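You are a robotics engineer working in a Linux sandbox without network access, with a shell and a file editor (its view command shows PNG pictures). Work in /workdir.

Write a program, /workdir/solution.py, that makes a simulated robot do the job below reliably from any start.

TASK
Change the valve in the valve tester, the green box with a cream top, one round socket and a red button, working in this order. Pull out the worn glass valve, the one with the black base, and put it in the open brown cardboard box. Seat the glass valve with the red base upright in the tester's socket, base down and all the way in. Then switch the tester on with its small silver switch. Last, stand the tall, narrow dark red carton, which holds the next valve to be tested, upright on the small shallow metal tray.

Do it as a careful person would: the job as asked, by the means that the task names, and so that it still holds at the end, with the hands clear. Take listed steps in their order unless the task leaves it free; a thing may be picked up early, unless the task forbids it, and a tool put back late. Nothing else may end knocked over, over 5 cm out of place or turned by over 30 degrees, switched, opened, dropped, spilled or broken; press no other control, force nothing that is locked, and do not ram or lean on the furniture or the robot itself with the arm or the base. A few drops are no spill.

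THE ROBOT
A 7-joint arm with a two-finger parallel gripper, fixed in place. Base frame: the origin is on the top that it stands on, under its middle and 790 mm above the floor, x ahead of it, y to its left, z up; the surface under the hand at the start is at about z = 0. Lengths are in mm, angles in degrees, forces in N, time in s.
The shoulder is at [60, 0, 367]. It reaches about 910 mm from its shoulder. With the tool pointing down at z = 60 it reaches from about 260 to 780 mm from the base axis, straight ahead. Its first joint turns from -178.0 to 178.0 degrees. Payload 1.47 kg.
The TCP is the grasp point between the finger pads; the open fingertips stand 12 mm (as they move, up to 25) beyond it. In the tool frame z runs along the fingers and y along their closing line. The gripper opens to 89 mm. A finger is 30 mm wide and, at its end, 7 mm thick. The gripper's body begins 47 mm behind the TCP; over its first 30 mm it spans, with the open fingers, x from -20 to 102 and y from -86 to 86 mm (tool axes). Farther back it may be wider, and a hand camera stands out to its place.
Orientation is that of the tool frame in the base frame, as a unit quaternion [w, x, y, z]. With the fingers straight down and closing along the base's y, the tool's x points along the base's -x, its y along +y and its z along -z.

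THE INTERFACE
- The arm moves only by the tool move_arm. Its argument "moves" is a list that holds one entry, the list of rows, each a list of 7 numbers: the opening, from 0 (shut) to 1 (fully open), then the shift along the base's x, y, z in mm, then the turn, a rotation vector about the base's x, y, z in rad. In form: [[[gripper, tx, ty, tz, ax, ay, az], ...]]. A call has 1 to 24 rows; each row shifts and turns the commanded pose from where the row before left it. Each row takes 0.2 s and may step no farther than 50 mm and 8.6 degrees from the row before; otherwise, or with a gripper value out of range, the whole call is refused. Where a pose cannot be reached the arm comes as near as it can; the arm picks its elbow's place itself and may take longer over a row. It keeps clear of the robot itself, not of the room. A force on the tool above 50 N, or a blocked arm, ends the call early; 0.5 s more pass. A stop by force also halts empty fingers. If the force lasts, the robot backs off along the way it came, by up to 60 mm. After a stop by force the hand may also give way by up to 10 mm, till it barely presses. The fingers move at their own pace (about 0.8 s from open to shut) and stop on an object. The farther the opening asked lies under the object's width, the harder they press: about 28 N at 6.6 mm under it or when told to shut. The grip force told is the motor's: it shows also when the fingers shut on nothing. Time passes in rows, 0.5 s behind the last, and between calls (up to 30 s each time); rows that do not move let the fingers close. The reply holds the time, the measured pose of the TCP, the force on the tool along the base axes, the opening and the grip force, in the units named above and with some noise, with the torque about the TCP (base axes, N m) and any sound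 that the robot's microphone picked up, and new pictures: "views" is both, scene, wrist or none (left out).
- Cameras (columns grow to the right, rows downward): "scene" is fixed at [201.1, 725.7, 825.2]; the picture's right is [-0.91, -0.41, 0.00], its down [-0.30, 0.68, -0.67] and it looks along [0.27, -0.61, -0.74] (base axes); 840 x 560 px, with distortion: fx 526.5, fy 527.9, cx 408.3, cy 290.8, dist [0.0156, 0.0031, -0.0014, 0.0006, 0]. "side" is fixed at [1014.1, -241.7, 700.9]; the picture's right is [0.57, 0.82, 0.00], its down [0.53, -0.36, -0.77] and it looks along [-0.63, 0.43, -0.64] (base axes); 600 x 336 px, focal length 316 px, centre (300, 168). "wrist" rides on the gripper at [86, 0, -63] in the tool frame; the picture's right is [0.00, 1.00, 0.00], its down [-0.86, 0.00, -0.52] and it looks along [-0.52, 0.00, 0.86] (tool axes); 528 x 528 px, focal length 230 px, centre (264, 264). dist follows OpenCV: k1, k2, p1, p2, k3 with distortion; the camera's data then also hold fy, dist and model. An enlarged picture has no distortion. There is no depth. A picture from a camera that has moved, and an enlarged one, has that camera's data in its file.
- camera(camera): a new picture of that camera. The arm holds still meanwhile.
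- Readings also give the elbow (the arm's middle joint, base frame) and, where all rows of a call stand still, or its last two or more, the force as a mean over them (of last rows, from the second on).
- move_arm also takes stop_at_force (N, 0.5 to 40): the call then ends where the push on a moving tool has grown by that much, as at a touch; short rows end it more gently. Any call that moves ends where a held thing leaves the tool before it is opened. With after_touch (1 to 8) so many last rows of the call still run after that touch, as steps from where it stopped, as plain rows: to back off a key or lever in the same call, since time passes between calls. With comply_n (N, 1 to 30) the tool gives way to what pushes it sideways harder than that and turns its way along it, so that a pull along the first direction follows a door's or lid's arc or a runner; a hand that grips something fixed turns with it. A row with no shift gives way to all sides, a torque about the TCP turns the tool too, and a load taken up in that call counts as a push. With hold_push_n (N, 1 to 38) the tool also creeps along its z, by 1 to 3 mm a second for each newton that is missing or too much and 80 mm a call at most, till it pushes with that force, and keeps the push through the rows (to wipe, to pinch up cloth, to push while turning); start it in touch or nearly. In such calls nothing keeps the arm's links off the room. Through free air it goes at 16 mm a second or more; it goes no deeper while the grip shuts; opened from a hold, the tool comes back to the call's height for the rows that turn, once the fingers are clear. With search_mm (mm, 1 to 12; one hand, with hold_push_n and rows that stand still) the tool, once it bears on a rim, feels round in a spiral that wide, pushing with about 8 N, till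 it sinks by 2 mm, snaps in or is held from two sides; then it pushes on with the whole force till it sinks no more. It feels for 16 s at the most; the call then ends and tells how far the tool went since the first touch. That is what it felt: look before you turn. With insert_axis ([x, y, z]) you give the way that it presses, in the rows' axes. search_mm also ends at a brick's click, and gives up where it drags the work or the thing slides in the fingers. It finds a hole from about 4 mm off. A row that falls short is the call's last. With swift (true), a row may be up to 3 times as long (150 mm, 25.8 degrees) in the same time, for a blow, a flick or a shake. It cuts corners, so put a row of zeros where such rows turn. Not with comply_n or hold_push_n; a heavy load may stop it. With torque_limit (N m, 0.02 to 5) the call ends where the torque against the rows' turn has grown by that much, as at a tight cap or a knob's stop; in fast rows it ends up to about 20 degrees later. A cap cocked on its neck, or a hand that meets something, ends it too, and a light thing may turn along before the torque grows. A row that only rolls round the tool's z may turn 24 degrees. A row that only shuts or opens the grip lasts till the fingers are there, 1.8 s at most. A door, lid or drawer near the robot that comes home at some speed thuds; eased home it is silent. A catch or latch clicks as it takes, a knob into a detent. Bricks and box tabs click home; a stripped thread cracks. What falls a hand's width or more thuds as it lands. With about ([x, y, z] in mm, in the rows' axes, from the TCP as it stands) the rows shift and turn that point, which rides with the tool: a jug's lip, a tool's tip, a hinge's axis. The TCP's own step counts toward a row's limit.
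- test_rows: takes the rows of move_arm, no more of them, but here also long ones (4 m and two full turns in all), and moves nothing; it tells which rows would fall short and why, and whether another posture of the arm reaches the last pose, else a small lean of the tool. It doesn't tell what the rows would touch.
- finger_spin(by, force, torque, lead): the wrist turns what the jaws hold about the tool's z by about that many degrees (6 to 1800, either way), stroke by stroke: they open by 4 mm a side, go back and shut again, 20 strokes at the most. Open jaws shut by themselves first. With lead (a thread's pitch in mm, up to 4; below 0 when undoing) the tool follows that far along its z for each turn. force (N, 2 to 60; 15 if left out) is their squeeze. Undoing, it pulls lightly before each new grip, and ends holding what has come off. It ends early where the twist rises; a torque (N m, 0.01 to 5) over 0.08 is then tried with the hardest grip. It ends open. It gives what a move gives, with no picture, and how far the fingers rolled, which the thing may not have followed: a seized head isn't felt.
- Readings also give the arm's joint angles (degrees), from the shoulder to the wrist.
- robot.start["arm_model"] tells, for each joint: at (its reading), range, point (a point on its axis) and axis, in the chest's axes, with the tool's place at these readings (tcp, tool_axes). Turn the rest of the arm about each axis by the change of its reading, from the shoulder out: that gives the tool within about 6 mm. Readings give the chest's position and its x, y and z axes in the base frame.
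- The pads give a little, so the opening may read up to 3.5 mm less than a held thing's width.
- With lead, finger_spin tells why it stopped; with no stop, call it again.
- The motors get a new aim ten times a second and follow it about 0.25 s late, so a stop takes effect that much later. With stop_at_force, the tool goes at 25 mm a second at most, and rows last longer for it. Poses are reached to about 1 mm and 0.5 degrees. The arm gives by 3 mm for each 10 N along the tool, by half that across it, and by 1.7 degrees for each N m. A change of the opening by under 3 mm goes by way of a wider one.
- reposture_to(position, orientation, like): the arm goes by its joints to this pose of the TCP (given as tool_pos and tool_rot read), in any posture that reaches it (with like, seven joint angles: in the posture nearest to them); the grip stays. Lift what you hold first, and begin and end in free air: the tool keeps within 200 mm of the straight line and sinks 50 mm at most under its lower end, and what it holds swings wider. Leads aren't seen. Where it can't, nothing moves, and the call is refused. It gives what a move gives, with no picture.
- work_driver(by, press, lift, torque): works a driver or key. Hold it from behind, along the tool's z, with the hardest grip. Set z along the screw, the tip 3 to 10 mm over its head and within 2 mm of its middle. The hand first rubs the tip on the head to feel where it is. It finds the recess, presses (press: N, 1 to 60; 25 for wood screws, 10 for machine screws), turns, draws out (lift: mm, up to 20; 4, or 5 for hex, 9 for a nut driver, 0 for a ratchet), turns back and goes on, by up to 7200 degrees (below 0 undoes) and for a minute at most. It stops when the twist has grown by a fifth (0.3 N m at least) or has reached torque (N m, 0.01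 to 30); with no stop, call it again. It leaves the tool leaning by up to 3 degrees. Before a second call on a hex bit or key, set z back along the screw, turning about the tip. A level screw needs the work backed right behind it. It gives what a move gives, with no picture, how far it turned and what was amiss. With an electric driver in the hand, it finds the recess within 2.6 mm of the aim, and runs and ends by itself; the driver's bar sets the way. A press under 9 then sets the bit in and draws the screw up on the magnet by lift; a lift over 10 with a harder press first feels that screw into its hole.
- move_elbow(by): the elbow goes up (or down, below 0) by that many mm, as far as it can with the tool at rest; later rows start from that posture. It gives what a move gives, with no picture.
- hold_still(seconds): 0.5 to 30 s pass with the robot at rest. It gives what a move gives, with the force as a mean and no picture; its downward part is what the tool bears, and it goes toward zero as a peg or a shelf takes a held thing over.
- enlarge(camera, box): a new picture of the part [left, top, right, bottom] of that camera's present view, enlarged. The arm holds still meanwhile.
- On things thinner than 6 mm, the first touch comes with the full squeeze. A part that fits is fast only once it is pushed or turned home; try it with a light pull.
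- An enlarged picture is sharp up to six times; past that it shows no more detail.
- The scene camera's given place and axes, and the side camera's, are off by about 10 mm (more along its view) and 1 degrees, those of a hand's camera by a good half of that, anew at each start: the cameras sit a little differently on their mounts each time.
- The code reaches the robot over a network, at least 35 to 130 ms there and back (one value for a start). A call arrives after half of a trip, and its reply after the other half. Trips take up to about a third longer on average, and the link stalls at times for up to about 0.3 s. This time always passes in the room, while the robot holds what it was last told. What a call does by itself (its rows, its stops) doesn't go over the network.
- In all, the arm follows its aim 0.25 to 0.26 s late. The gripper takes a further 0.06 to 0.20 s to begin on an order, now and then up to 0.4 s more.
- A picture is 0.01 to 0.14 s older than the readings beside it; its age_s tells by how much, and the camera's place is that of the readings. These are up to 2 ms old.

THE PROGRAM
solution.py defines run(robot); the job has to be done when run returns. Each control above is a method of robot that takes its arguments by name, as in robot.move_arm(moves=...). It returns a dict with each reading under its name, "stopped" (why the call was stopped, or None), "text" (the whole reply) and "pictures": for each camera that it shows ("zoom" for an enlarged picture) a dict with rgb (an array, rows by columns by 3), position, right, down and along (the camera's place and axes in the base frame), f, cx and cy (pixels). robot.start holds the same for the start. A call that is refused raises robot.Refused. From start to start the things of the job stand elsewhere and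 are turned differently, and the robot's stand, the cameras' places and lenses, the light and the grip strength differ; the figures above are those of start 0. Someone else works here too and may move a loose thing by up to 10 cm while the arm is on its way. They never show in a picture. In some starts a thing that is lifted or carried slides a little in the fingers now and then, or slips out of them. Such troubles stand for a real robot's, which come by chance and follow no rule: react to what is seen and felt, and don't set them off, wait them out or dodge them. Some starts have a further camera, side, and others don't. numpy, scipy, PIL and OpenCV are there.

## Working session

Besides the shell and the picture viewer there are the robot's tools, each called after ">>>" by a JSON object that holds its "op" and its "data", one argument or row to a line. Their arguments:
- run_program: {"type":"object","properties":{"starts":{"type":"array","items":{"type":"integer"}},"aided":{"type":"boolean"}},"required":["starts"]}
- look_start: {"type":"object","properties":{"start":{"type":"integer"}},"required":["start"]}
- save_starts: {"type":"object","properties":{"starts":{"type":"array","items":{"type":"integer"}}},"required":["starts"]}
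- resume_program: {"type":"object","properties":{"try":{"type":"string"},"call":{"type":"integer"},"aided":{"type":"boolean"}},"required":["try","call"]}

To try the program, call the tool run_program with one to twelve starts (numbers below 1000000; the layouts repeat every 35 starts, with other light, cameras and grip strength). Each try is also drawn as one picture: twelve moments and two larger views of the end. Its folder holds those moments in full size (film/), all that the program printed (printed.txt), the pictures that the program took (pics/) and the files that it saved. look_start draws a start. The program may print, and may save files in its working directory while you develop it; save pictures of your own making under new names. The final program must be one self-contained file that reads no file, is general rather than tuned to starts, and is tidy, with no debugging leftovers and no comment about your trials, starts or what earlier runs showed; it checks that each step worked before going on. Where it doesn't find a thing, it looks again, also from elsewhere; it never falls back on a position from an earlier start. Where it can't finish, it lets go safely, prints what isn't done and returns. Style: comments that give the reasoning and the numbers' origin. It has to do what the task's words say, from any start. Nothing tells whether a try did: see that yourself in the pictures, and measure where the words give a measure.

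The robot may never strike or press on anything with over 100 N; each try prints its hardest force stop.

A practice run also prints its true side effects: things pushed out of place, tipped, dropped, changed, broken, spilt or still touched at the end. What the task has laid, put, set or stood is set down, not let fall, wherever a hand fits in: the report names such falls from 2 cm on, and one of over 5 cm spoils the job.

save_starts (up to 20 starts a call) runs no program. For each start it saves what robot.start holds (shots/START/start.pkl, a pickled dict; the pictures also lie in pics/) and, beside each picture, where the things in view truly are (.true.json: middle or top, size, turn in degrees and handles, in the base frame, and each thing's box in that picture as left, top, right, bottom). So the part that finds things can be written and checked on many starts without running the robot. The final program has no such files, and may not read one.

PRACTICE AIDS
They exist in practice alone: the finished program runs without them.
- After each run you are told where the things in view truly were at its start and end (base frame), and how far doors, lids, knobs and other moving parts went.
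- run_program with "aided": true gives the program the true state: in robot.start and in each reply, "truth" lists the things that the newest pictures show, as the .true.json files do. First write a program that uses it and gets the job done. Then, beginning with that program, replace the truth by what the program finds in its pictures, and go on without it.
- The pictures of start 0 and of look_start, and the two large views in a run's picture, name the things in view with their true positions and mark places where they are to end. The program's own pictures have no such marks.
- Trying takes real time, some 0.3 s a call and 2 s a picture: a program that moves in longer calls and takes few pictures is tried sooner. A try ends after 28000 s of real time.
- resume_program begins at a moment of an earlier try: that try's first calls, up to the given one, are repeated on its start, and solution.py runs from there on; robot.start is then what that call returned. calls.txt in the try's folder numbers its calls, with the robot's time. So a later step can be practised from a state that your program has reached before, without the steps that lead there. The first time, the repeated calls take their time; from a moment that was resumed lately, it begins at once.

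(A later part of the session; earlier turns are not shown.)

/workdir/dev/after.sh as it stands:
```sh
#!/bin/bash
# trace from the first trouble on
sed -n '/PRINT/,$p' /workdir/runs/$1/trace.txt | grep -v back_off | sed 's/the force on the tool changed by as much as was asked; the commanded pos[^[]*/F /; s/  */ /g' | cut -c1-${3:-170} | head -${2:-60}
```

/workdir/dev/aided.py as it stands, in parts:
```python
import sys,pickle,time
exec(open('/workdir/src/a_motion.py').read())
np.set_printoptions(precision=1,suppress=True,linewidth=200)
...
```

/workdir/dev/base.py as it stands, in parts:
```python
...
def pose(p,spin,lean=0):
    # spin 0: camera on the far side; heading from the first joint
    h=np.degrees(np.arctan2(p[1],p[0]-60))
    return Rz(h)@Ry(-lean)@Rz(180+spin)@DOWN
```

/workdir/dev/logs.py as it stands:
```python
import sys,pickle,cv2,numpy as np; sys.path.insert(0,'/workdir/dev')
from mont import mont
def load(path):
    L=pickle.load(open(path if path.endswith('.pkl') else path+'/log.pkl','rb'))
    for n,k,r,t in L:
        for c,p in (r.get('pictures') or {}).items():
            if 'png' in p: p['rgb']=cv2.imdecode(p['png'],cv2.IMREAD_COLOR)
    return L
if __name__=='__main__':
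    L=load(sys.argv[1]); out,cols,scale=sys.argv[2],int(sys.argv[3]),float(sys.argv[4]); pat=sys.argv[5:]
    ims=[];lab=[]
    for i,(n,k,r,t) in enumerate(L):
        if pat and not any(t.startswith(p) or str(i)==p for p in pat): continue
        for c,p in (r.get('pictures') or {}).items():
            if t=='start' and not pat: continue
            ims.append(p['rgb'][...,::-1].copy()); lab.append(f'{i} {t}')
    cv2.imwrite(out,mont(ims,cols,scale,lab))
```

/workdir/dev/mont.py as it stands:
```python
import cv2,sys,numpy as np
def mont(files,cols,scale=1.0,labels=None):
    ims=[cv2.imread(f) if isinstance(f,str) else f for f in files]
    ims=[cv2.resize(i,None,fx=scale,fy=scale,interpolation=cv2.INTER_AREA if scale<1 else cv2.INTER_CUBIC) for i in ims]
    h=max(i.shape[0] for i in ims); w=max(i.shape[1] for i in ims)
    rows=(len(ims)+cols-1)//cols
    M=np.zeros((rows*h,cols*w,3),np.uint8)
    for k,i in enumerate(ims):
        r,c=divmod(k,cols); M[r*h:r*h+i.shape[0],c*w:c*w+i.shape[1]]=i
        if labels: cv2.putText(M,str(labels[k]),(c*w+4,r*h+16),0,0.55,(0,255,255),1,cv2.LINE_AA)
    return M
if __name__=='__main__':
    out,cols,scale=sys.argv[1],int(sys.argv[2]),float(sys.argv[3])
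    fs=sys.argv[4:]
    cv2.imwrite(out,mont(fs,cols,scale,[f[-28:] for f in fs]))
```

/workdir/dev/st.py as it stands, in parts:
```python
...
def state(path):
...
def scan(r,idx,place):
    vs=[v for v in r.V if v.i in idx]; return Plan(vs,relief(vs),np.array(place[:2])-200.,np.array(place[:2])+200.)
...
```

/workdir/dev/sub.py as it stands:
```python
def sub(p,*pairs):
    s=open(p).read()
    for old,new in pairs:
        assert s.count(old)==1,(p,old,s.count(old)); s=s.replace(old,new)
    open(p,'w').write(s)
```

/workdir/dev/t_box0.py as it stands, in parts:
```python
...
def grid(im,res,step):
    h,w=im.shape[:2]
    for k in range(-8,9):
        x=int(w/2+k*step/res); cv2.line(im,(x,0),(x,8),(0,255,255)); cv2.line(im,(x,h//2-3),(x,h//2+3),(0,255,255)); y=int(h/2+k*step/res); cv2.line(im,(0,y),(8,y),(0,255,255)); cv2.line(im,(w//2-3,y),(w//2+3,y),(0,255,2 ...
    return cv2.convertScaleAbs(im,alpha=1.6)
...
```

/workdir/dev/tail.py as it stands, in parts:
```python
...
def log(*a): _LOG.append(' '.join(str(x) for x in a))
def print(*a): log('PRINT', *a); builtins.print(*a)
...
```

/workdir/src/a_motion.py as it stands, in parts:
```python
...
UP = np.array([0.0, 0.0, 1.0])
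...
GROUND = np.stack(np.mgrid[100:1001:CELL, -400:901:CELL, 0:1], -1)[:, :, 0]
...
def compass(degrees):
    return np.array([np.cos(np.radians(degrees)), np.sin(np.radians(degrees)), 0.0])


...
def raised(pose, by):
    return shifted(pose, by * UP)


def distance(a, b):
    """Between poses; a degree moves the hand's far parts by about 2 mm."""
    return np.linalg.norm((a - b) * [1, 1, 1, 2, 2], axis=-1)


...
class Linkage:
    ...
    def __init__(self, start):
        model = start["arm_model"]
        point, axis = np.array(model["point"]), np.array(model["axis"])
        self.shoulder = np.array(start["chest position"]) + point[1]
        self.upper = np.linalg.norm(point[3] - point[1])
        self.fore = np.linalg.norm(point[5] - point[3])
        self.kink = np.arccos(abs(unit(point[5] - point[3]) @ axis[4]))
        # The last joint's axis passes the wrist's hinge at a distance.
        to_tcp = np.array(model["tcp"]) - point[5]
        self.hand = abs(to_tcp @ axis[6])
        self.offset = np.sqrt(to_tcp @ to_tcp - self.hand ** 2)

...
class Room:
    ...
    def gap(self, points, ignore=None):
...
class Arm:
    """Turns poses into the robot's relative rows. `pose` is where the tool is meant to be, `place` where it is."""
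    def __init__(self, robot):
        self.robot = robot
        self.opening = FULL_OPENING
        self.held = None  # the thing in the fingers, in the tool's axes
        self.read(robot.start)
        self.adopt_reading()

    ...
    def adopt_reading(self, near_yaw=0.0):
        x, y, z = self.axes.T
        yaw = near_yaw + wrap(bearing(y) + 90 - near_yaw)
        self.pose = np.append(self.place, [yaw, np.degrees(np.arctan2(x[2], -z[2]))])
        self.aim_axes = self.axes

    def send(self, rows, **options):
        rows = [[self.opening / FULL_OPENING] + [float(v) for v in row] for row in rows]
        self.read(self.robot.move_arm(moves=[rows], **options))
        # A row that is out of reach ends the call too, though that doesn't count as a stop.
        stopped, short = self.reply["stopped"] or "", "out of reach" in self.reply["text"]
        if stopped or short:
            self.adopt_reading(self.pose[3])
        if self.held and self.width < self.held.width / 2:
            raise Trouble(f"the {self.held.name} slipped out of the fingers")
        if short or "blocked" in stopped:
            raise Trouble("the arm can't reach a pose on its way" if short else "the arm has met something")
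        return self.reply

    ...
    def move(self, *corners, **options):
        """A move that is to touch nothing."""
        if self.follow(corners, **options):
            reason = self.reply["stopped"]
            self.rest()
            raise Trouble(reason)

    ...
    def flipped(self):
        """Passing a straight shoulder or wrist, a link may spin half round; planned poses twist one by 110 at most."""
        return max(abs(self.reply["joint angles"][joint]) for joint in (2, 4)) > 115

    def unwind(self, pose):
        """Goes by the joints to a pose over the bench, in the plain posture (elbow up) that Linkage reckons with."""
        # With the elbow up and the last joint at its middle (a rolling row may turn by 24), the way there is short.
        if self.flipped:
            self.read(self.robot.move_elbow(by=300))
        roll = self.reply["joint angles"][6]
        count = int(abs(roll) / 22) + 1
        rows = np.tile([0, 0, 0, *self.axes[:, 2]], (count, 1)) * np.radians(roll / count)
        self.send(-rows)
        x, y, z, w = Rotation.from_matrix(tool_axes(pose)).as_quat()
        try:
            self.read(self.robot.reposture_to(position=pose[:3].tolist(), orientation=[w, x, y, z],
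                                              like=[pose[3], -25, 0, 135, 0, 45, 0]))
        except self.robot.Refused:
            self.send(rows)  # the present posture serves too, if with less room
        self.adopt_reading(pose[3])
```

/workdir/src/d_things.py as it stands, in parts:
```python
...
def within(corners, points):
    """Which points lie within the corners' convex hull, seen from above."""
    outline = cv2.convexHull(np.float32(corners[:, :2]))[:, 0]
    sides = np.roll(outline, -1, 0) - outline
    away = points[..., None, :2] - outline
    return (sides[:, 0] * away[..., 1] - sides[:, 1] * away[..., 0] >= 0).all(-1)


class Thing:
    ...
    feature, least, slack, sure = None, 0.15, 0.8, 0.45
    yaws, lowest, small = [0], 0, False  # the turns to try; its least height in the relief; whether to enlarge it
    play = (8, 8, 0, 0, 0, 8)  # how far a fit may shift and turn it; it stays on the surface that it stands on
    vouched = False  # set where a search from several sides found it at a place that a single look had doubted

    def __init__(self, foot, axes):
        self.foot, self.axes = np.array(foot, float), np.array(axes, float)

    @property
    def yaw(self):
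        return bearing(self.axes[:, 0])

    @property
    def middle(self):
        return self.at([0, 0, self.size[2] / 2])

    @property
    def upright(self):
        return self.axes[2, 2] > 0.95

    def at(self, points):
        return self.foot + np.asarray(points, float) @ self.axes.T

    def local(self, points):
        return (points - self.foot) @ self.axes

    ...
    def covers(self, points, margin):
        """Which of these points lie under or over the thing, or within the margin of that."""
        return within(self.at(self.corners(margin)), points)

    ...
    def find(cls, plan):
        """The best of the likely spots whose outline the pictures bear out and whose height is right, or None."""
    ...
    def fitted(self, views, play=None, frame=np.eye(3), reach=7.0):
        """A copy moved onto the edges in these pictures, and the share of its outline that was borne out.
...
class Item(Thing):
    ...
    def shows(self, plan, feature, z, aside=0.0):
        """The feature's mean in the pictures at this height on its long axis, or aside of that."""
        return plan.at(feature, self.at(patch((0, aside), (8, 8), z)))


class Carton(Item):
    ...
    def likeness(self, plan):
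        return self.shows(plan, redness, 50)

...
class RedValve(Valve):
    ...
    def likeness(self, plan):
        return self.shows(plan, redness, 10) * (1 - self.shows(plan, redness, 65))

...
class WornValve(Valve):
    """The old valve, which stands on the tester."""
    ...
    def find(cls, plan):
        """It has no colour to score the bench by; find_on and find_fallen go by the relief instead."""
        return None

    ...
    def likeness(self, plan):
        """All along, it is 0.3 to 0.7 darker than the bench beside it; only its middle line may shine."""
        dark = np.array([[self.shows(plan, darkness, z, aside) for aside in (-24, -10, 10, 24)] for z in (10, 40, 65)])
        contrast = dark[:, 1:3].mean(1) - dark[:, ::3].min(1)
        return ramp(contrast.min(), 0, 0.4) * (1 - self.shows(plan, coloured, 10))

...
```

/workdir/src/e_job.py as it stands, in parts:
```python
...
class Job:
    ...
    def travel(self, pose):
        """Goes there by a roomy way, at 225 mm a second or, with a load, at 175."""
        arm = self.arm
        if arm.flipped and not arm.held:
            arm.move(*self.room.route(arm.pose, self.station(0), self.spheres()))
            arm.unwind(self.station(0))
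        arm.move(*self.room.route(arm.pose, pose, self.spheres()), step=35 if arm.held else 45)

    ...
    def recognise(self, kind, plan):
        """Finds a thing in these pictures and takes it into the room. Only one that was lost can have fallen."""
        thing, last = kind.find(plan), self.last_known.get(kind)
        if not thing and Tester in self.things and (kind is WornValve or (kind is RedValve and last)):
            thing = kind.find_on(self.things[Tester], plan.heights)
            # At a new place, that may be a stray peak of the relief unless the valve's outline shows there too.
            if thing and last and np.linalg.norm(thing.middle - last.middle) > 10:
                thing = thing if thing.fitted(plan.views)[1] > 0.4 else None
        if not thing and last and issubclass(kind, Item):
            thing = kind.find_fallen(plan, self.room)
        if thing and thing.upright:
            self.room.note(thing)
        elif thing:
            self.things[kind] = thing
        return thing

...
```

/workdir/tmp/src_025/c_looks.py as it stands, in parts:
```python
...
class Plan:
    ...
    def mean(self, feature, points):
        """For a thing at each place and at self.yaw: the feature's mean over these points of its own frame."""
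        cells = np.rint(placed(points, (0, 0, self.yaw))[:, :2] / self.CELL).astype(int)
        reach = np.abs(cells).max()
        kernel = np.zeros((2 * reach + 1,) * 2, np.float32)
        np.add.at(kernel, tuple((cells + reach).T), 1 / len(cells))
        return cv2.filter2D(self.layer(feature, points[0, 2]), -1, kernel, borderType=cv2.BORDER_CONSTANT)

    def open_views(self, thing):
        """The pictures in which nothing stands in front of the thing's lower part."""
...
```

View /workdir/tmp/m222.png

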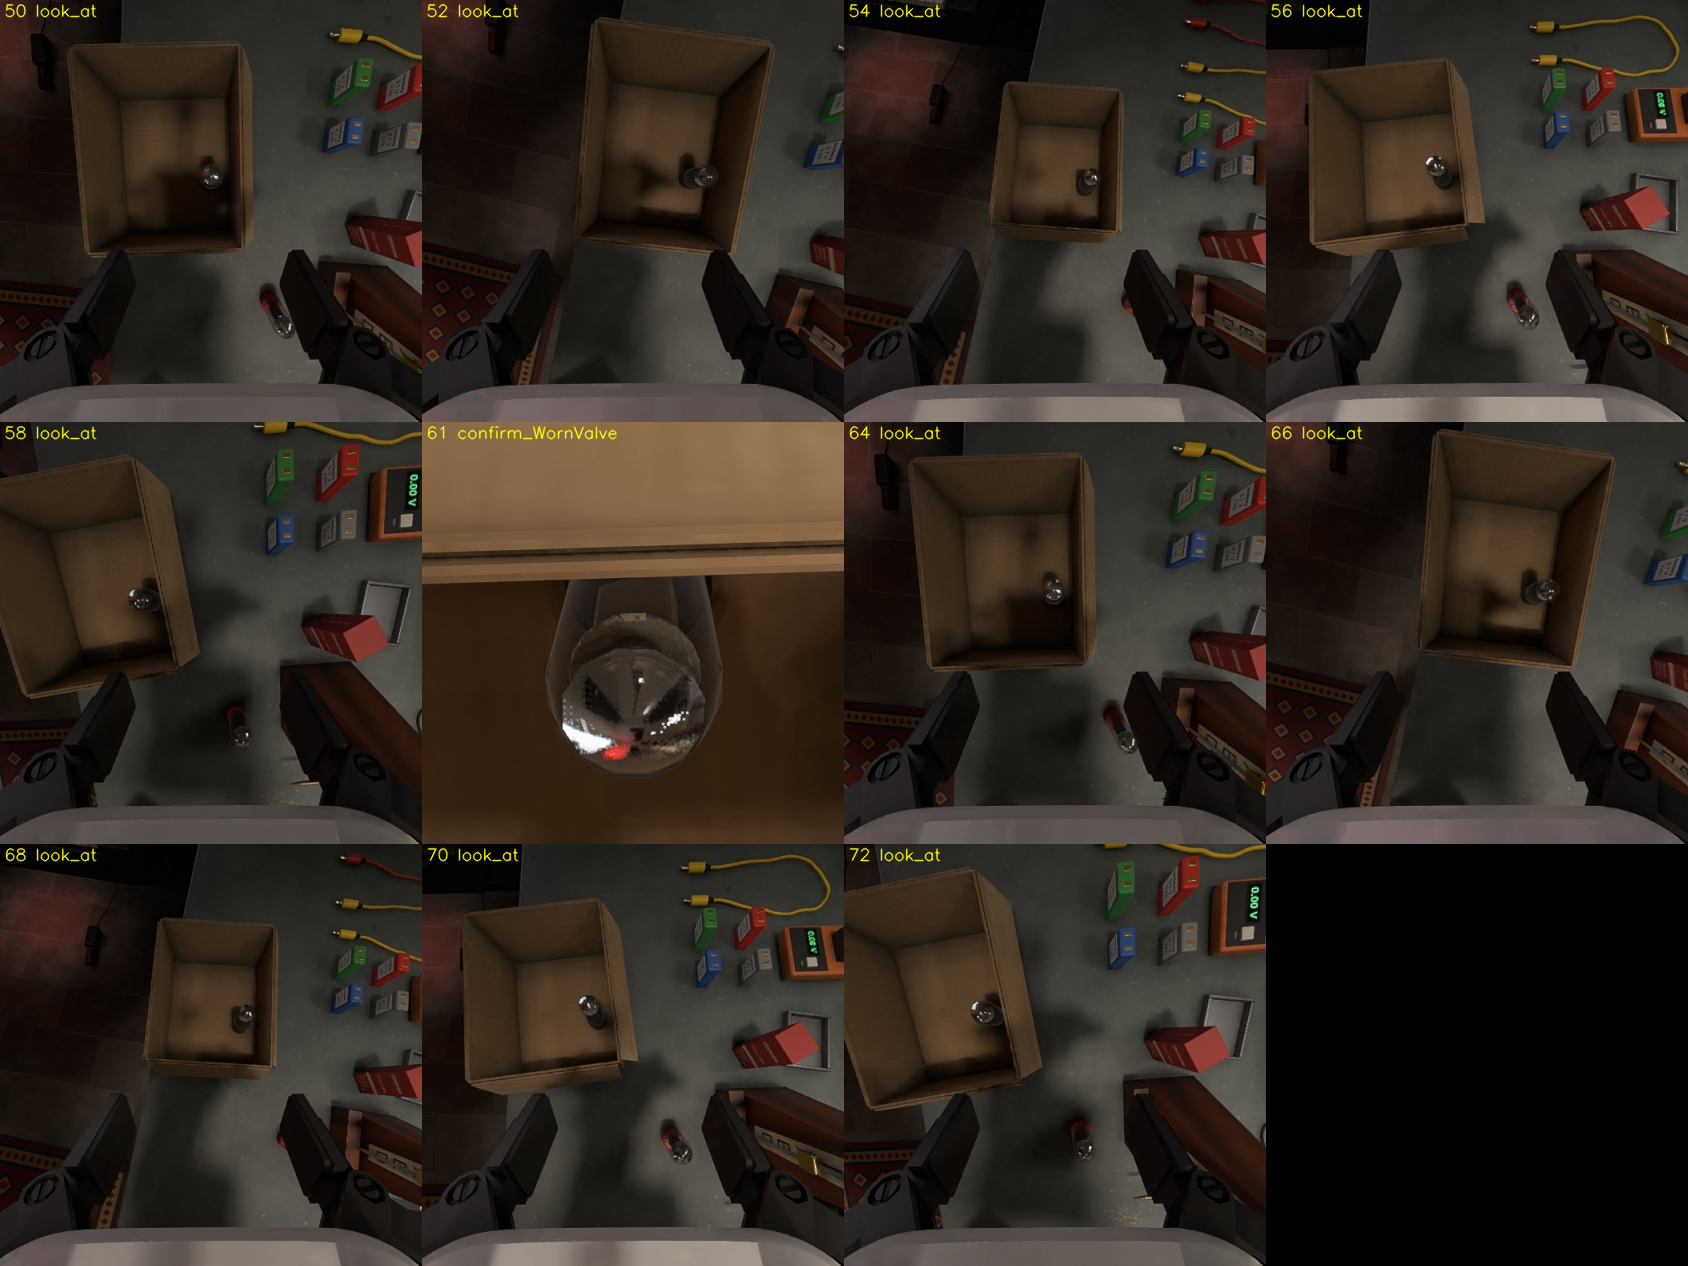

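```bash
cd /workdir && python3 - <<'EOF'
import pickle,glob,numpy as np,os
for d in sorted(glob.glob('runs/*')):
    if not os.path.exists(d+'/log.pkl') or not os.path.exists(d+'/printed.txt'): continue
    try: L=pickle.load(open(d+'/log.pkl','rb'))
    except Exception: continue
    if len(L[0])<4: continue
    for i in range(1,len(L)):
        n,k,r,t=L[i][:4]; p=L[i-1][2]
        if n=='move_arm' and k['moves'][0][0][0]==0 and p.get('width',0)>20 and p.get('grasp_force',0)>10 and r['width']<p['width']-8:
            rows=np.array(k['moves'][0])
            print(d[5:],i,t,'w%.0f'%p['width'],'from',np.round(p['tool_pos']),'to',np.round(r['tool_pos']),'planned',np.round(rows[:,1:4].sum(0)),len(rows),(r.get('stopped') or '')[:60],[L[j][3] for j in range(i-3,i)])
EOF
cat > dev/t_box.py <<'EOF'
from st import *
r,job=state('../runs/026_start222'); job.things.pop(WornValve)
for idx in ([50,52,54,56,58],[64,66,68,70,72]):
    plan=scan(r,idx,[419,418]); t=WornValve([419,418,6],np.eye(3))
    for f in (darkness,cardboard,coloured): print(f.__name__,np.round([[t.shows(plan,f,z,a) for a in (-24,-10,0,10,24)] for z in (10,40,65)],2).tolist())
    print(t.likeness(plan),t.fitted(plan.views,reach=10.)[1])
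    room=job.room; new=(room.gap(GROUND + plan.heights[..., None] * UP) > 12) & within(plan.grid.reshape(-1, 2), GROUND)
    labels,count=ndimage.label(ndimage.binary_closing(new))
    for l in range(1,count+1):
        b=labels==l
        if b.sum()>5: print('  blob',b.sum(),GROUND[b].mean(0),np.percentile(plan.heights[b],80))
EOF
cd dev; python3 t_box.py
```

```text
012_start51 112 take_Carton w38 from [531. 136.  67.] to [530. 137. 140.] planned [ 0.  0. 70.] 6  ['take_Carton', 'take_Carton', 'take_Carton']
014_start73 320 look_from w26 from [260. 291. 201.] to [201. 219. 242.] planned [-61. -72.  40.] 7 stopped in row 7: the held thing left the tool; the commande ['look_from', 'look_from', 'look_from']
015_start11 329 take_Carton w38 from [559. 193.  38.] to [559. 192. 108.] planned [ 0.  0. 70.] 6 stopped in row 6: the held thing left the tool; the commande ['take_Carton', 'take_Carton', 'take_Carton']
016_start46 149 take_Carton w38 from [600. 113.  40.] to [600. 113. 110.] planned [ 0.  0. 70.] 6  ['take_Carton', 'take_Carton', 'take_Carton']
024_start175 108 take_RedValve w29 from [489. 236.  29.] to [489. 237.  92.] planned [ 0.  0. 70.] 6 stopped in row 6: the held thing left the tool; the commande ['take_RedValve', 'take_RedValve', 'take_RedValve']
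024_start175 166 put w29 from [574. 206. 111.] to [610. 140. 210.] planned [ 133. -257.   80.] 16 stopped in row 8: the held thing left the tool; the commande ['take_RedValve', 'take_RedValve', 'take_RedValve']
024_start194 183 put w38 from [445. 266. 138.] to [520. 234. 184.] planned [158. -66.  23.] 10 stopped in row 7: the held thing left the tool; the commande ['take_Carton', 'take_Carton', 'take_Carton']
024_start194 211 put w38 from [445. 264. 138.] to [599. 200. 181.] planned [155. -67.  22.] 10 stopped in row 10: the held thing left the tool; the command ['take_Carton', 'take_Carton', 'take_Carton']
024_start194 253 put w38 from [546. 104. 199.] to [691. 162. 158.] planned [143.  58. -42.] 7 stopped in row 7: the held thing left the tool; the commande ['look_at', 'look_at', 'look_at']
025_start213 90 put w29 from [559.  10. 111.] to [602. -11. 163.] planned [148. -70.  81.] 16 stopped in row 8: the held thing left the tool; the commande ['take_RedValve', 'take_RedValve', 'take_RedValve']
025_start213 199 put w38 from [420. 233. 139.] to [616. 168. 161.] planned [219. -84.  23.] 10 stopped in row 10: the held thing left the tool; the command ['take_Carton', 'take_Carton', 'take_Carton']
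darkness [[-3.609999895095825, -3.4100000858306885, -3.450000047683716, -3.490000009536743, -3.5899999141693115], [-3.0999999046325684, -3.5199999809265137, -3.7699999809265137, -3.630000114440918, -3.8399999141693115], [-2.9600000381469727, -3.700000047683716, -3.950000047683716, -3.950000047683716, -4.039999961853027]]
cardboard [[0.8199999928474426, 0.28999999165534973, 0.11999999731779099, 0.12999999523162842, 0.6600000262260437], [0.6700000166893005, 0.09000000357627869, 0.11999999731779099, 0.15000000596046448, 0.7300000190734863], [0.5600000023841858, 0.09000000357627869, 0.009999999776482582, 0.1599999964237213, 1.0]]
coloured [[1.0, 0.5199999809265137, 0.5, 0.6100000143051147, 0.8399999737739563], [0.9900000095367432, 0.46000000834465027, 0.4099999964237213, 0.6600000262260437, 0.8399999737739563], [0.8799999952316284, 0.4000000059604645, 0.3100000023841858, 0.6100000143051147, 1.0]]
0.2038389 0.5755670491016778
  blob 21 [356.4 395.2   0. ] 25.0
  blob 40 [415.8 417.2   0. ] 85.0
  blob 8 [520.6 523.8   0. ] 83.0
darkness [[-3.6500000953674316, -3.390000104904175, -3.4700000286102295, -3.5799999237060547, -3.6700000762939453], [-3.140000104904175, -3.549999952316284, -3.8499999046325684, -3.740000009536743, -3.9000000953674316], [-2.990000009536743, -3.8299999237060547, -4.019999980926514, -4.03000020980835, -4.079999923706055]]
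cardboard [[0.800000011920929, 0.28999999165534973, 0.10000000149011612, 0.17000000178813934, 0.5799999833106995], [0.6399999856948853, 0.10999999940395355, 0.11999999731779099, 0.10000000149011612, 0.6800000071525574], [0.5199999809265137, 0.10000000149011612, 0.0, 0.15000000596046448, 1.0]]
coloured [[1.0, 0.5299999713897705, 0.44999998807907104, 0.5299999713897705, 0.7599999904632568], [0.9700000286102295, 0.4699999988079071, 0.3499999940395355, 0.5299999713897705, 0.8399999737739563], [0.8399999737739563, 0.3499999940395355, 0.25999999046325684, 0.5699999928474426, 1.0]]
0.21408126 0.6148357524327696
  blob 24 [355.2 395.2   0. ] 20.0
  blob 51 [421.1 424.9   0. ] 80.0
```

```bash
cd /workdir && python3 dev/logs.py runs/026_start256 tmp/m256.png 3 0.9 125 129 167 2>&1 | tail -3; python3 - <<'EOF'
import cv2,numpy as np
a=cv2.imread('/workdir/tmp/m256.png'); f=cv2.imread('/workdir/runs/026_start256/film/09_325s.png'); print(a.shape,f.shape)
s=a.shape[1]/f.shape[1]; f=cv2.resize(f,None,fx=s,fy=s); cv2.imwrite('/workdir/tmp/m256b.png',np.vstack([a,f[:, :a.shape[1]]]))
import pickle
L=pickle.load(open('/workdir/runs/026_start256/log.pkl','rb'))
for i in range(136,166): r=L[i][2]; print(i,L[i][3],r['tool_pos'],r['force'],r['ft_torque'])
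EOF
```

```text
(475, 1425, 3) (400, 640, 3)
136 take_Carton [614.8, 148.7, 58.6] [-0.4, -0.1, -0.2] [0.04, 0.0, -0.02]
137 take_Carton [614.8, 149.1, 58.8] [0.0, -0.9, -0.6] [-0.02, -0.03, -0.03]
138 take_Carton [614.8, 149.1, 58.8] [-0.3, -0.4, 1.3] [0.01, -0.02, 0.01]
139 take_Carton [613.6, 147.9, 129.4] [-0.3, 0.0, -0.3] [0.01, 0.01, -0.02]
140 put [646.3, 118.7, 168.4] [-0.5, 0.4, -0.7] [0.0, 0.04, 0.01]
141 put [646.2, 118.2, 168.2] [0.3, -0.5, -0.6] [-0.03, 0.0, -0.03]
142 lower [645.2, 118.0, 97.4] [0.0, 0.7, -0.3] [0.01, 0.02, 0.01]
143 lower [646.8, 118.0, 98.5] [0.5, 0.0, -1.4] [0.0, 0.05, -0.02]
144 lower [645.6, 118.3, 98.2] [-0.4, 0.4, -1.0] [-0.05, 0.02, 0.0]
145 lower [645.4, 118.3, 88.8] [0.4, -0.5, -0.3] [-0.02, 0.02, -0.01]
146 lower [645.4, 118.1, 89.0] [0.1, -0.2, -1.2] [0.01, 0.04, 0.0]
147 put [646.3, 118.0, 167.2] [-0.5, 0.4, 0.5] [-0.06, 0.0, -0.02]
148 put [646.7, 117.8, 167.1] [-0.6, -0.4, -0.4] [-0.03, 0.01, 0.0]
149 lower [646.3, 117.0, 98.4] [-0.2, 0.0, -1.1] [-0.01, -0.01, 0.01]
150 lower [645.8, 118.5, 98.1] [-0.1, 0.1, -0.6] [0.01, 0.01, 0.04]
151 lower [646.7, 118.8, 88.9] [0.0, -0.4, -0.2] [-0.03, 0.0, -0.01]
152 lower [645.1, 118.6, 88.8] [0.2, -0.7, -0.3] [-0.04, 0.01, 0.01]
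153 put [645.1, 119.4, 166.7] [-0.2, -0.2, 0.5] [-0.01, 0.03, -0.03]
154 put [647.8, 120.1, 166.8] [-0.6, 0.4, -0.7] [-0.04, -0.02, 0.02]
155 lower [648.8, 120.2, 96.9] [0.6, 0.2, -1.4] [0.0, 0.02, 0.04]
156 lower [647.7, 119.0, 98.5] [-0.4, 0.4, -0.1] [-0.01, 0.0, 0.02]
157 lower [648.6, 120.1, 98.4] [1.4, -0.4, -0.4] [0.0, 0.03, 0.01]
158 lower [648.3, 119.4, 87.5] [-0.8, -1.0, 0.1] [-0.02, 0.0, 0.02]
159 lower [648.5, 119.7, 88.0] [-0.3, 0.3, -0.7] [-0.01, 0.0, 0.01]
160 put [646.7, 119.5, 168.6] [-0.2, 0.5, 0.4] [-0.03, -0.01, 0.01]
161 put [642.3, 116.0, 169.3] [-0.8, 0.0, -0.1] [-0.01, 0.05, -0.01]
162 lower [642.9, 116.2, 98.7] [0.4, -0.7, -0.6] [-0.01, 0.01, 0.0]
163 lower [642.5, 117.0, 84.8] [-0.9, 0.2, -0.4] [-0.02, 0.0, -0.02]
164 lower [642.7, 117.2, 84.9] [0.0, -0.8, -0.2] [0.02, 0.04, 0.01]
165 put [642.7, 117.2, 84.8] [-0.7, -0.8, -0.2] [0.0, 0.04, -0.03]
```

View /workdir/tmp/m256b.png

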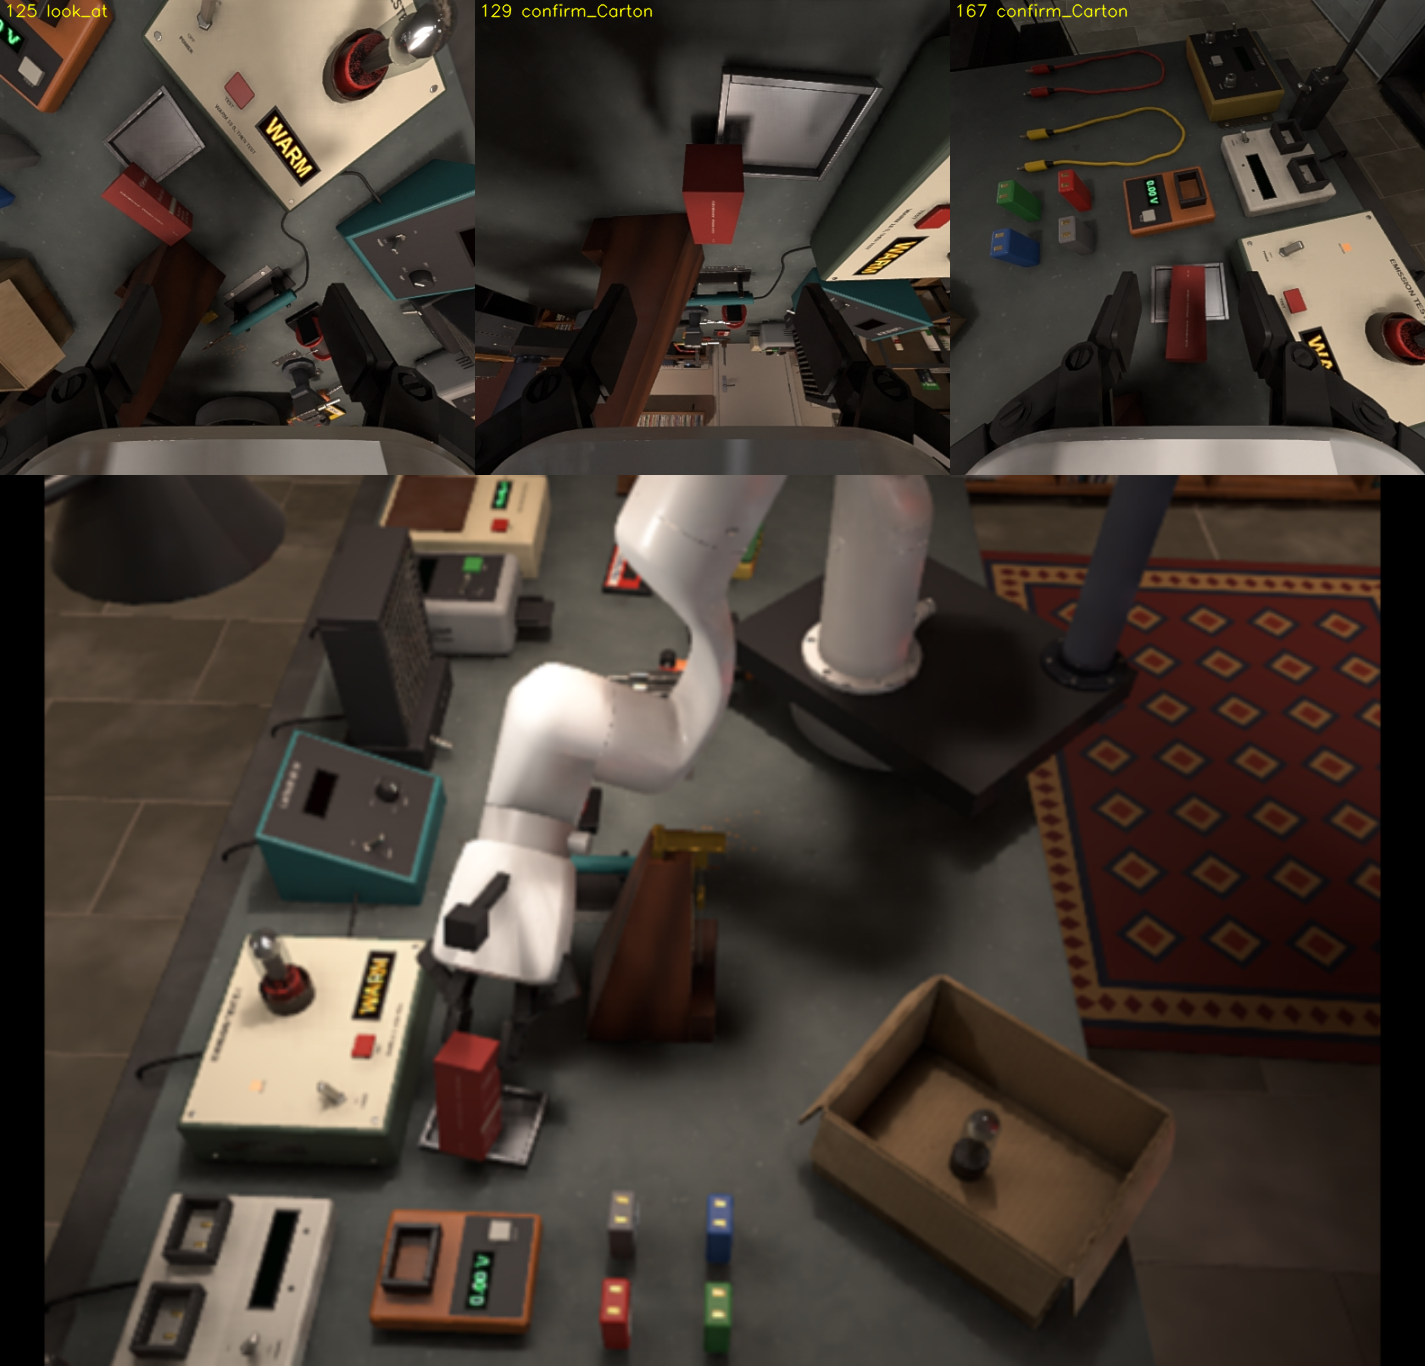

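```bash
cd /workdir && dev/after.sh 026_start212 900 190 | grep -v '^ fit 0.[0-4]' | grep -v 'Bench' | head -40
```

```text
PRINT Trying again: the valve with the red base slipped out of the fingers
 fit 0.83 RedValve[648.5 90.3 17.5] y0 t90 err[ 0.5 0.4 -6.5] tt79
 fit 0.83 RedValve[648.5 90.2 17.5] y0 t90 err[ 0.5 0.4 -6.5] tt79
 fit 0.82 RedValve[648.4 90.4 17.5] y0 t90 err[ 0.4 0.3 -6.5] tt79
 fit 0.65 RedValve[646.7 91.3 16.6] y-4 t70 err[ 0.7 -2.3 6.4] tt79
 fit 0.68 RedValve[646.9 91.3 16.6] y-4 t70 err[ 0.9 -2.3 6.4] tt79
 fit 0.66 RedValve[646.6 91.5 16.6] y-3 t70 err[ 0.6 -2.8 6.4] tt79
[83-82 t177 c5.5] recognise(RedValve, Plan) -> RedValve[648.5 90.3 17.5] y0 t90 err[ 0.5 0.4 -6.5] tt79 
[83-82 t177 c0.1] plan_take(RedValve[648.5 90.3 17.5] y0 t90, Tester[700.5 -49.2 0. ] y-135 t0) -> (inf, None) 
PRINT Trying again: the hand has no room to take the valve with the red base
 fit 0.80 RedValve[648.6 89.7 17.5] y0 t90 err[ 0.7 0.9 -6.5] tt79
 fit 0.79 RedValve[648.6 89.7 17.5] y0 t90 err[ 0.8 1. -6.5] tt79
 fit 0.79 RedValve[648.6 89.7 17.5] y0 t90 err[ 0.7 1. -6.5] tt79
 fit 0.77 RedValve[646.6 91.9 16.6] y0 t70 err[ 0.5 -4.3 6.4] tt79
 fit 0.63 RedValve[640.5 100.3 16.6] y71 t70 err[ 20.2 -31.7 6.4] tt79
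 fit 0.74 RedValve[646.6 91.7 16.6] y-0 t70 err[ 0.5 -4.1 6.4] tt79
[93-92 t201 c4.4] recognise(RedValve, Plan) -> RedValve[648.6 89.7 17.5] y0 t90 err[ 0.7 0.9 -6.5] tt79 
[93-92 t201 c0.1] plan_take(RedValve[648.6 89.7 17.5] y0 t90, Tester[700.5 -49.2 0. ] y-135 t0) -> (inf, None) 
PRINT Trying again: the hand has no room to take the valve with the red base
[103-102 t226 c1.2] recognise(RedValve, Plan) -> RedValve[664.3 307. 0. ] y0 t0 err[ 56.3 211. 16.5] tt79 
[103-102 t226 c0.6] plan_take(RedValve[664.3 307. 0. ] y0 t0, Tester[700.5 -49.2 0. ] y-135 t0) -> (8.12, [664.3 307. 62. 6.9 20. ]) 
[104-105 t239 c0.1] confirm(RedValve) -> ! 
[103-105 t239 c0.1] take(RedValve, [664.3 307. 62. 6.9 20. ]) -> ! 
PRINT Trying again: the valve with the red base is no longer where it was
[121-120 t266 c6.8] recognise(RedValve, Plan) -> None 
 fit 0.82 RedValve[648.2 89.4 17.5] y0 t90 err[-0.1 -3.4 -6.5] tt79
 fit 0.82 RedValve[648.3 89.5 17.5] y0 t90 err[-0.1 -3.5 -6.5] tt79
 fit 0.83 RedValve[648.2 89.4 17.5] y0 t90 err[-0.1 -3.4 -6.5] tt79
 fit 0.54 RedValve[644.8 89.1 16.6] y-14 t70 err[-0.2 2.1 6.4] tt79
 fit 0.63 RedValve[645.5 92.4 16.6] y3 t70 err[-0.5 -5.6 6.4] tt79
 fit 0.55 RedValve[645. 89.3 16.6] y-14 t70 err[-0. 2.2 6.4] tt79
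[131-130 t291 c11.2] recognise(RedValve, Plan) -> RedValve[648.2 89.4 17.5] y0 t90 err[-0.1 -3.4 -6.5] tt79 
[131-130 t291 c0.1] plan_take(RedValve[648.2 89.4 17.5] y0 t90, Tester[700.5 -49.2 0. ] y-135 t0) -> (inf, None) 
PRINT Trying again: the hand has no room to take the valve with the red base
[141-140 t322 c1.2] recognise(RedValve, Plan) -> RedValve[637.9 91.6 0. ] y0 t0 err[29.9 -4.4 16.5] tt79 
[141-140 t322 c0.4] plan_take(RedValve[637.9 91.6 0. ] y0 t0, Tester[700.5 -49.2 0. ] y-135 t0) -> (7.25, [637.9 91.6 62. -21. 20. ]) 
[142-143 t331 c0.1] confirm(RedValve) -> ! 
[141-143 t331 c0.2] take(RedValve, [637.9 91.6 62. -21. 20. ]) -> ! 
PRINT Trying again: the valve with the red base is no longer where it was
 fit 0.73 RedValve[648.6 90.2 17.5] y0 t90 err[ 0.6 0.5 -6.5] tt79
```

```bash
cd /workdir && python3 - <<'EOF'
import re,glob,numpy as np,collections
T=collections.defaultdict(list); F=collections.defaultdict(list)
for f in sorted(glob.glob('runs/0[12]*/trace.txt')):
    if int(f[5:8])<13: continue
    pend=[]
    for l in open(f):
        m=re.match(r'\s+fit ([\d.]+) (\w+)\[([^\]]*)\] y\S+ t(\d+) err\[([^\]]*)\] tt(\S+)',l)
        if m: pend.append(m); continue
        if 'recognise(' in l:
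            for m in pend:
                if int(m[4])>5: continue
                e=np.linalg.norm(np.array(m[5].split(),float)[:2]); ok=e<8 and m[6] in('0','None','1')
                (T if ok else F)[m[2]].append((float(m[1]),f[5:-10],m[3],m[6],round(e)))
        pend=[]
for k in T:
    print(k,len(T[k]),'true lowest',[(a[0],a[1]) for a in sorted(T[k])[:8]])
    print('   false highest',sorted(F[k])[::-1][:9])
EOF
```

```text
Box 100 true lowest [(0.32, '013_start9'), (0.42, '016_start115'), (0.43, '025_start219'), (0.45, '014_start71'), (0.45, '015_start9'), (0.5, '014_start79'), (0.5, '025_start222'), (0.52, '024_start176')]
   false highest [(0.86, '014_start89', '396.7 484.8   0. ', '0', 25), (0.69, '016_start115', '331.  428.3   0. ', '0', 28), (0.69, '015_start1', '404.1 491.5   0. ', '0', 29), (0.69, '013_start1', '404.3 492.1   0. ', '0', 29), (0.67, '024_start194', '407.5 465.2   0. ', '0', 26), (0.66, '024_start176', '404.1 490.9   0. ', '0', 29), (0.66, '015_start19', '406.8 465.9   0. ', '0', 25), (0.66, '014_start89', '407.1 465.3   0. ', '0', 25), (0.65, '025_start229', '406.7 465.6   0. ', '0', 25)]
Tray 87 true lowest [(0.6, '020_start147'), (0.66, '024_start184'), (0.69, '013_start1'), (0.69, '015_start1'), (0.71, '014_start77'), (0.73, '025_start219'), (0.74, '014_start79'), (0.74, '015_start0')]
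   false highest [(0.56, '024_start190', '856.1 109.1   0. ', '0', 173), (0.54, '024_start175', '856.2 108.5   0. ', '0', 173), (0.54, '017_start13', '856.  109.6   0. ', '0', 173), (0.53, '013_start1', '856.5 109.1   0. ', '0', 173), (0.52, '026_start261', '821.7  73.2   0. ', '0', 224), (0.52, '020_start147', '856.6 109.6   0. ', '0', 311), (0.52, '014_start89', '855.4 110.3   0. ', '0', 172), (0.52, '013_start13', '856.3 109.4   0. ', '0', 173), (0.51, '020_start154', '856.  109.5   0. ', '0', 196)]
Carton 98 true lowest [(0.7, '013_start5'), (0.71, '015_start5'), (0.71, '017_start5'), (0.74, '017_start5'), (0.78, '015_start11'), (0.78, '017_start46'), (0.79, '020_start11'), (0.8, '016_start46')]
   false highest [(0.36, '019_start81', '553.3  91.5   0. ', '49', 12), (0.31, '019_start81', '566.9  65.    0. ', '49', 18), (0.31, '019_start81', '547.  100.8   0. ', '49', 23)]
RedValve 88 true lowest [(0.48, '026_start248'), (0.49, '014_start73'), (0.51, '026_start248'), (0.58, '016_start108'), (0.59, '015_start5'), (0.59, '016_start115'), (0.59, '026_start261'), (0.6, '013_start5')]
   false highest [(0.49, '026_start212', '664.  306.4   0. ', '79', 218), (0.48, '026_start212', '637.9  91.6   0. ', '79', 30), (0.47, '026_start212', '664.3 307.    0. ', '79', 218), (0.46, '026_start212', '664.5 306.4   0. ', '79', 218), (0.46, '026_start212', '664.3 306.1   0. ', '79', 218), (0.46, '026_start212', '663.6 303.9   0. ', '79', 215), (0.44, '026_start212', '665.8 302.2   0. ', '79', 214), (0.44, '026_start212', '663.8 303.7   0. ', '79', 215), (0.44, '025_start212', '632.  122.5   0. ', '109', 27)]
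Tester 1 true lowest [(0.97, '025_start213')]
   false highest []
WornValve 3 true lowest [(0.59, '026_start222'), (0.66, '025_start222'), (0.71, '026_start261')]
   false highest [(0.46, '015_start5', '380.6 -79.2   0. ', '156', 263), (0.4, '026_start222', '380.7 -80.1   0. ', '0', 288), (0.39, '025_start225', '380.5 -80.1   0. ', '0', 265), (0.37, '026_start222', '381.3 -80.6   0. ', '0', 288), (0.37, '013_start5', ' 375.2 -108.6    0. ', '91', 327), (0.36, '015_start5', '381.7 -80.5   0. ', '156', 263), (0.34, '015_start5', '621.5  31.5   0. ', '156', 6), (0.33, '015_start5', '620.2  31.1   0. ', '156', 5)]
```

```bash
cd /workdir && python3 - <<'EOF'
import sys; sys.path.insert(0,'dev')
from sub import sub
sub('src/a_motion.py',
('''    @property
    def flipped(self):
        """Passing a straight shoulder or wrist, a link may spin half round; planned poses twist one by 110 at most."""
        return max(abs(self.reply["joint angles"][joint]) for joint in (2, 4)) > 115
''','''    @property
    def flipped(self):
        """Passing a straight shoulder or wrist, a link may spin half round; planned poses twist one by 110 at most."""
        return max(abs(self.reply["joint angles"][joint]) for joint in (2, 4)) > 115

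    @property
    def wound_up(self):
        """With a link flipped, or the last joint within 5 degrees of its end, planned poses may be out of reach."""
        return self.flipped or abs(self.reply["joint angles"][6]) > 171
'''))
sub('src/e_job.py',
("""        if arm.flipped and not arm.held:
""","""        if arm.wound_up and distance(arm.pose, pose) > 30:  # a mere correction needs no better posture
"""),
("""        thing, last = kind.find(plan), self.last_known.get(kind)
""","""        thing, last = kind.find(plan), self.last_known.get(kind)
        # Where the map has had something all along, a faint outline is more likely that of a look-alike.
        if thing and last and np.percentile(self.room.heights[thing.covers(GROUND, 0)], 75) > 10:
            thing = thing if thing.fitted(plan.open_views(thing))[1] > 0.65 else None
"""))
sub('src/d_things.py',
('''        """All along, it is 0.3 to 0.7 darker than the bench beside it; only its middle line may shine."""
        dark = np.array([[self.shows(plan, darkness, z, aside) for aside in (-24, -10, 10, 24)] for z in (10, 40, 65)])
        contrast = dark[:, 1:3].mean(1) - dark[:, ::3].min(1)
''','''        """All along, it is 0.3 to 0.7 darker than the bench beside it, or in the box as much less like card.

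        Only its middle line may shine, so that is left out.
        """
        dark, card = np.array([[[self.shows(plan, feature, z, aside) for aside in (-24, -10, 10, 24)]
                                for z in (10, 40, 65)] for feature in (darkness, cardboard)])
        contrast = np.maximum(dark[:, 1:3].mean(1) - dark[:, ::3].min(1), card[:, ::3].min(1) - card[:, 1:3].mean(1))
'''))
import pickle
L=pickle.load(open('runs/026_start256/log.pkl','rb')); print(L[0][2]['arm_model']['range'])
import glob,numpy as np
# how often would the new rule unwind with a load, or for the last joint, in ordinary runs?
for d in sorted(glob.glob('runs/02[0-6]*')):
    try: L=pickle.load(open(d+'/log.pkl','rb'))
    except Exception: continue
    J=[(i,t,np.abs(r['joint angles']),r['grasp_force']>10 and r['width']>20) for i,(n,k,r,t) in enumerate(L) if 'joint angles' in r and i>3]
    a=[(i,t) for i,t,j,h in J if h and max(j[2],j[4])>115]; b=[(i,t) for i,t,j,h in J if j[6]>171]
    if a or b: print(d[5:],a[:3],len(a),b[:3],len(b))
EOF
cd dev; python3 t_box.py | grep -v '^[dc]'; sed -i 's/for slopes,play in (.*):$/for slopes,play in ((kind.slopes,None),):/' t_prop.py; timeout 500 python3 t_prop.py 025_start219 024_start194 024_start184 025_start225 015_start1 017_start5
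```

```text
[[-175.0, 175.0], [-116.0, 118.0], [-175.0, 175.0], [-3.0, 181.0], [-175.0, 175.0], [-95.0, 178.0], [-175.0, 175.0]]
020_start143 [(140, 'put'), (141, 'put'), (142, 'lower')] 5 [] 0
020_start150 [(134, 'take_Carton'), (135, 'take_Carton'), (136, 'take_Carton')] 14 [] 0
020_start157 [(64, 'take_RedValve'), (65, 'take_RedValve'), (66, 'take_RedValve')] 3 [] 0
020_start81 [(135, 'put'), (136, 'put'), (137, 'lower')] 8 [] 0
024_start176 [(202, 'take_Carton'), (203, 'take_Carton'), (204, 'take_Carton')] 15 [] 0
024_start190 [(98, 'take_RedValve'), (99, 'take_RedValve'), (100, 'take_RedValve')] 37 [] 0
024_start192 [(68, 'take_RedValve'), (69, 'take_RedValve')] 2 [] 0
024_start194 [(86, 'look_at'), (87, 'look_at'), (88, 'look_at')] 27 [] 0
026_start245 [(95, 'take_RedValve'), (96, 'put'), (97, 'put')] 3 [] 0
026_start256 [(140, 'put'), (141, 'put'), (142, 'lower')] 27 [(210, 'put'), (211, 'put'), (212, 'put')] 19
0.5021429 0.5755670491016778
  blob 21 [356.4 395.2   0. ] 25.0
  blob 40 [415.8 417.2   0. ] 85.0
  blob 8 [520.6 523.8   0. ] 83.0
0.4859824 0.6148357524327696
  blob 24 [355.2 395.2   0. ] 20.0
  blob 51 [421.1 424.9   0. ] 80.0
025_start219 WornValve 60 tilt 91 [-0.2 -0.3  0.5] t90 0.55 16s
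024_start194 WornValve 64 tilt 91 [0.2 0.6 0.5] t90 0.76 3s
024_start184 WornValve 57 tilt 91 [-0.7 -0.1  0.5] t90 0.72 7s
025_start225 WornValve 57 tilt 91 None 0.49 3s
015_start1 WornValve 59 tilt 91 [-0.4 -0.1  0.5] t90 0.68 4s
017_start5 WornValve 57 tilt 91 [-0.3 -0.1  0.5] t90 0.85 9s
```

```bash
cd /workdir && python3 - <<'EOF'
import sys; sys.path.insert(0,'dev')
from sub import sub
sub('src/a_motion.py',
('''
    @property
    def wound_up(self):
        """With a link flipped, or the last joint within 5 degrees of its end, planned poses may be out of reach."""
        return self.flipped or abs(self.reply["joint angles"][6]) > 171
''',''),
('''        self.held = None  # the thing in the fingers, in the tool's axes
''','''        self.held = None  # the thing in the fingers, in the tool's axes
        self.fell_short = False  # whether a pose has been out of reach from the present posture
'''),
('''        if stopped or short:
''','''        self.fell_short |= short
        if stopped or short:
'''),
('''        self.adopt_reading(pose[3])
''','''        self.fell_short = False
        self.adopt_reading(pose[3])
'''))
sub('src/e_job.py',
("""        if arm.wound_up and distance(arm.pose, pose) > 30:  # a mere correction needs no better posture
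""","""        if arm.fell_short or (arm.flipped and not arm.held):  # a load takes no detour unless it has to
"""))
EOF
sed -n 208,214p runs/026_start256/calls.txt | cut -c1-200
cat > dev/hook_stuck.py <<'EOF'
def _run(robot):
    arm=Arm(robot); arm.opening=0.0; print(arm.pose, robot.start['joint angles'])
    sh=np.array([60.,0,0]); st=np.append(sh+380*compass(-6)+350*UP,[-6,25])
    for k in range(4):
        try:
            arm.move(raised(arm.pose,max(0,240-arm.pose[2])),st,step=35); print('there',arm.reply['joint angles'])
            arm.unwind(st); print('unwound',arm.pose,arm.reply['joint angles'],arm.width); break
        except Trouble as e: print(e,arm.pose,arm.reply['joint angles'])
def run(robot): _run(robot)
EOF
./build.sh dev dev/hook_stuck.py
```

```text
208 417.3 s move_arm
209 418.2 s move_arm
210 428.7 s move_arm
211 430.6 s move_arm
212 431.7 s move_arm
213 432.8 s move_arm
214 433.9 s move_arm
1755 solution.py
```

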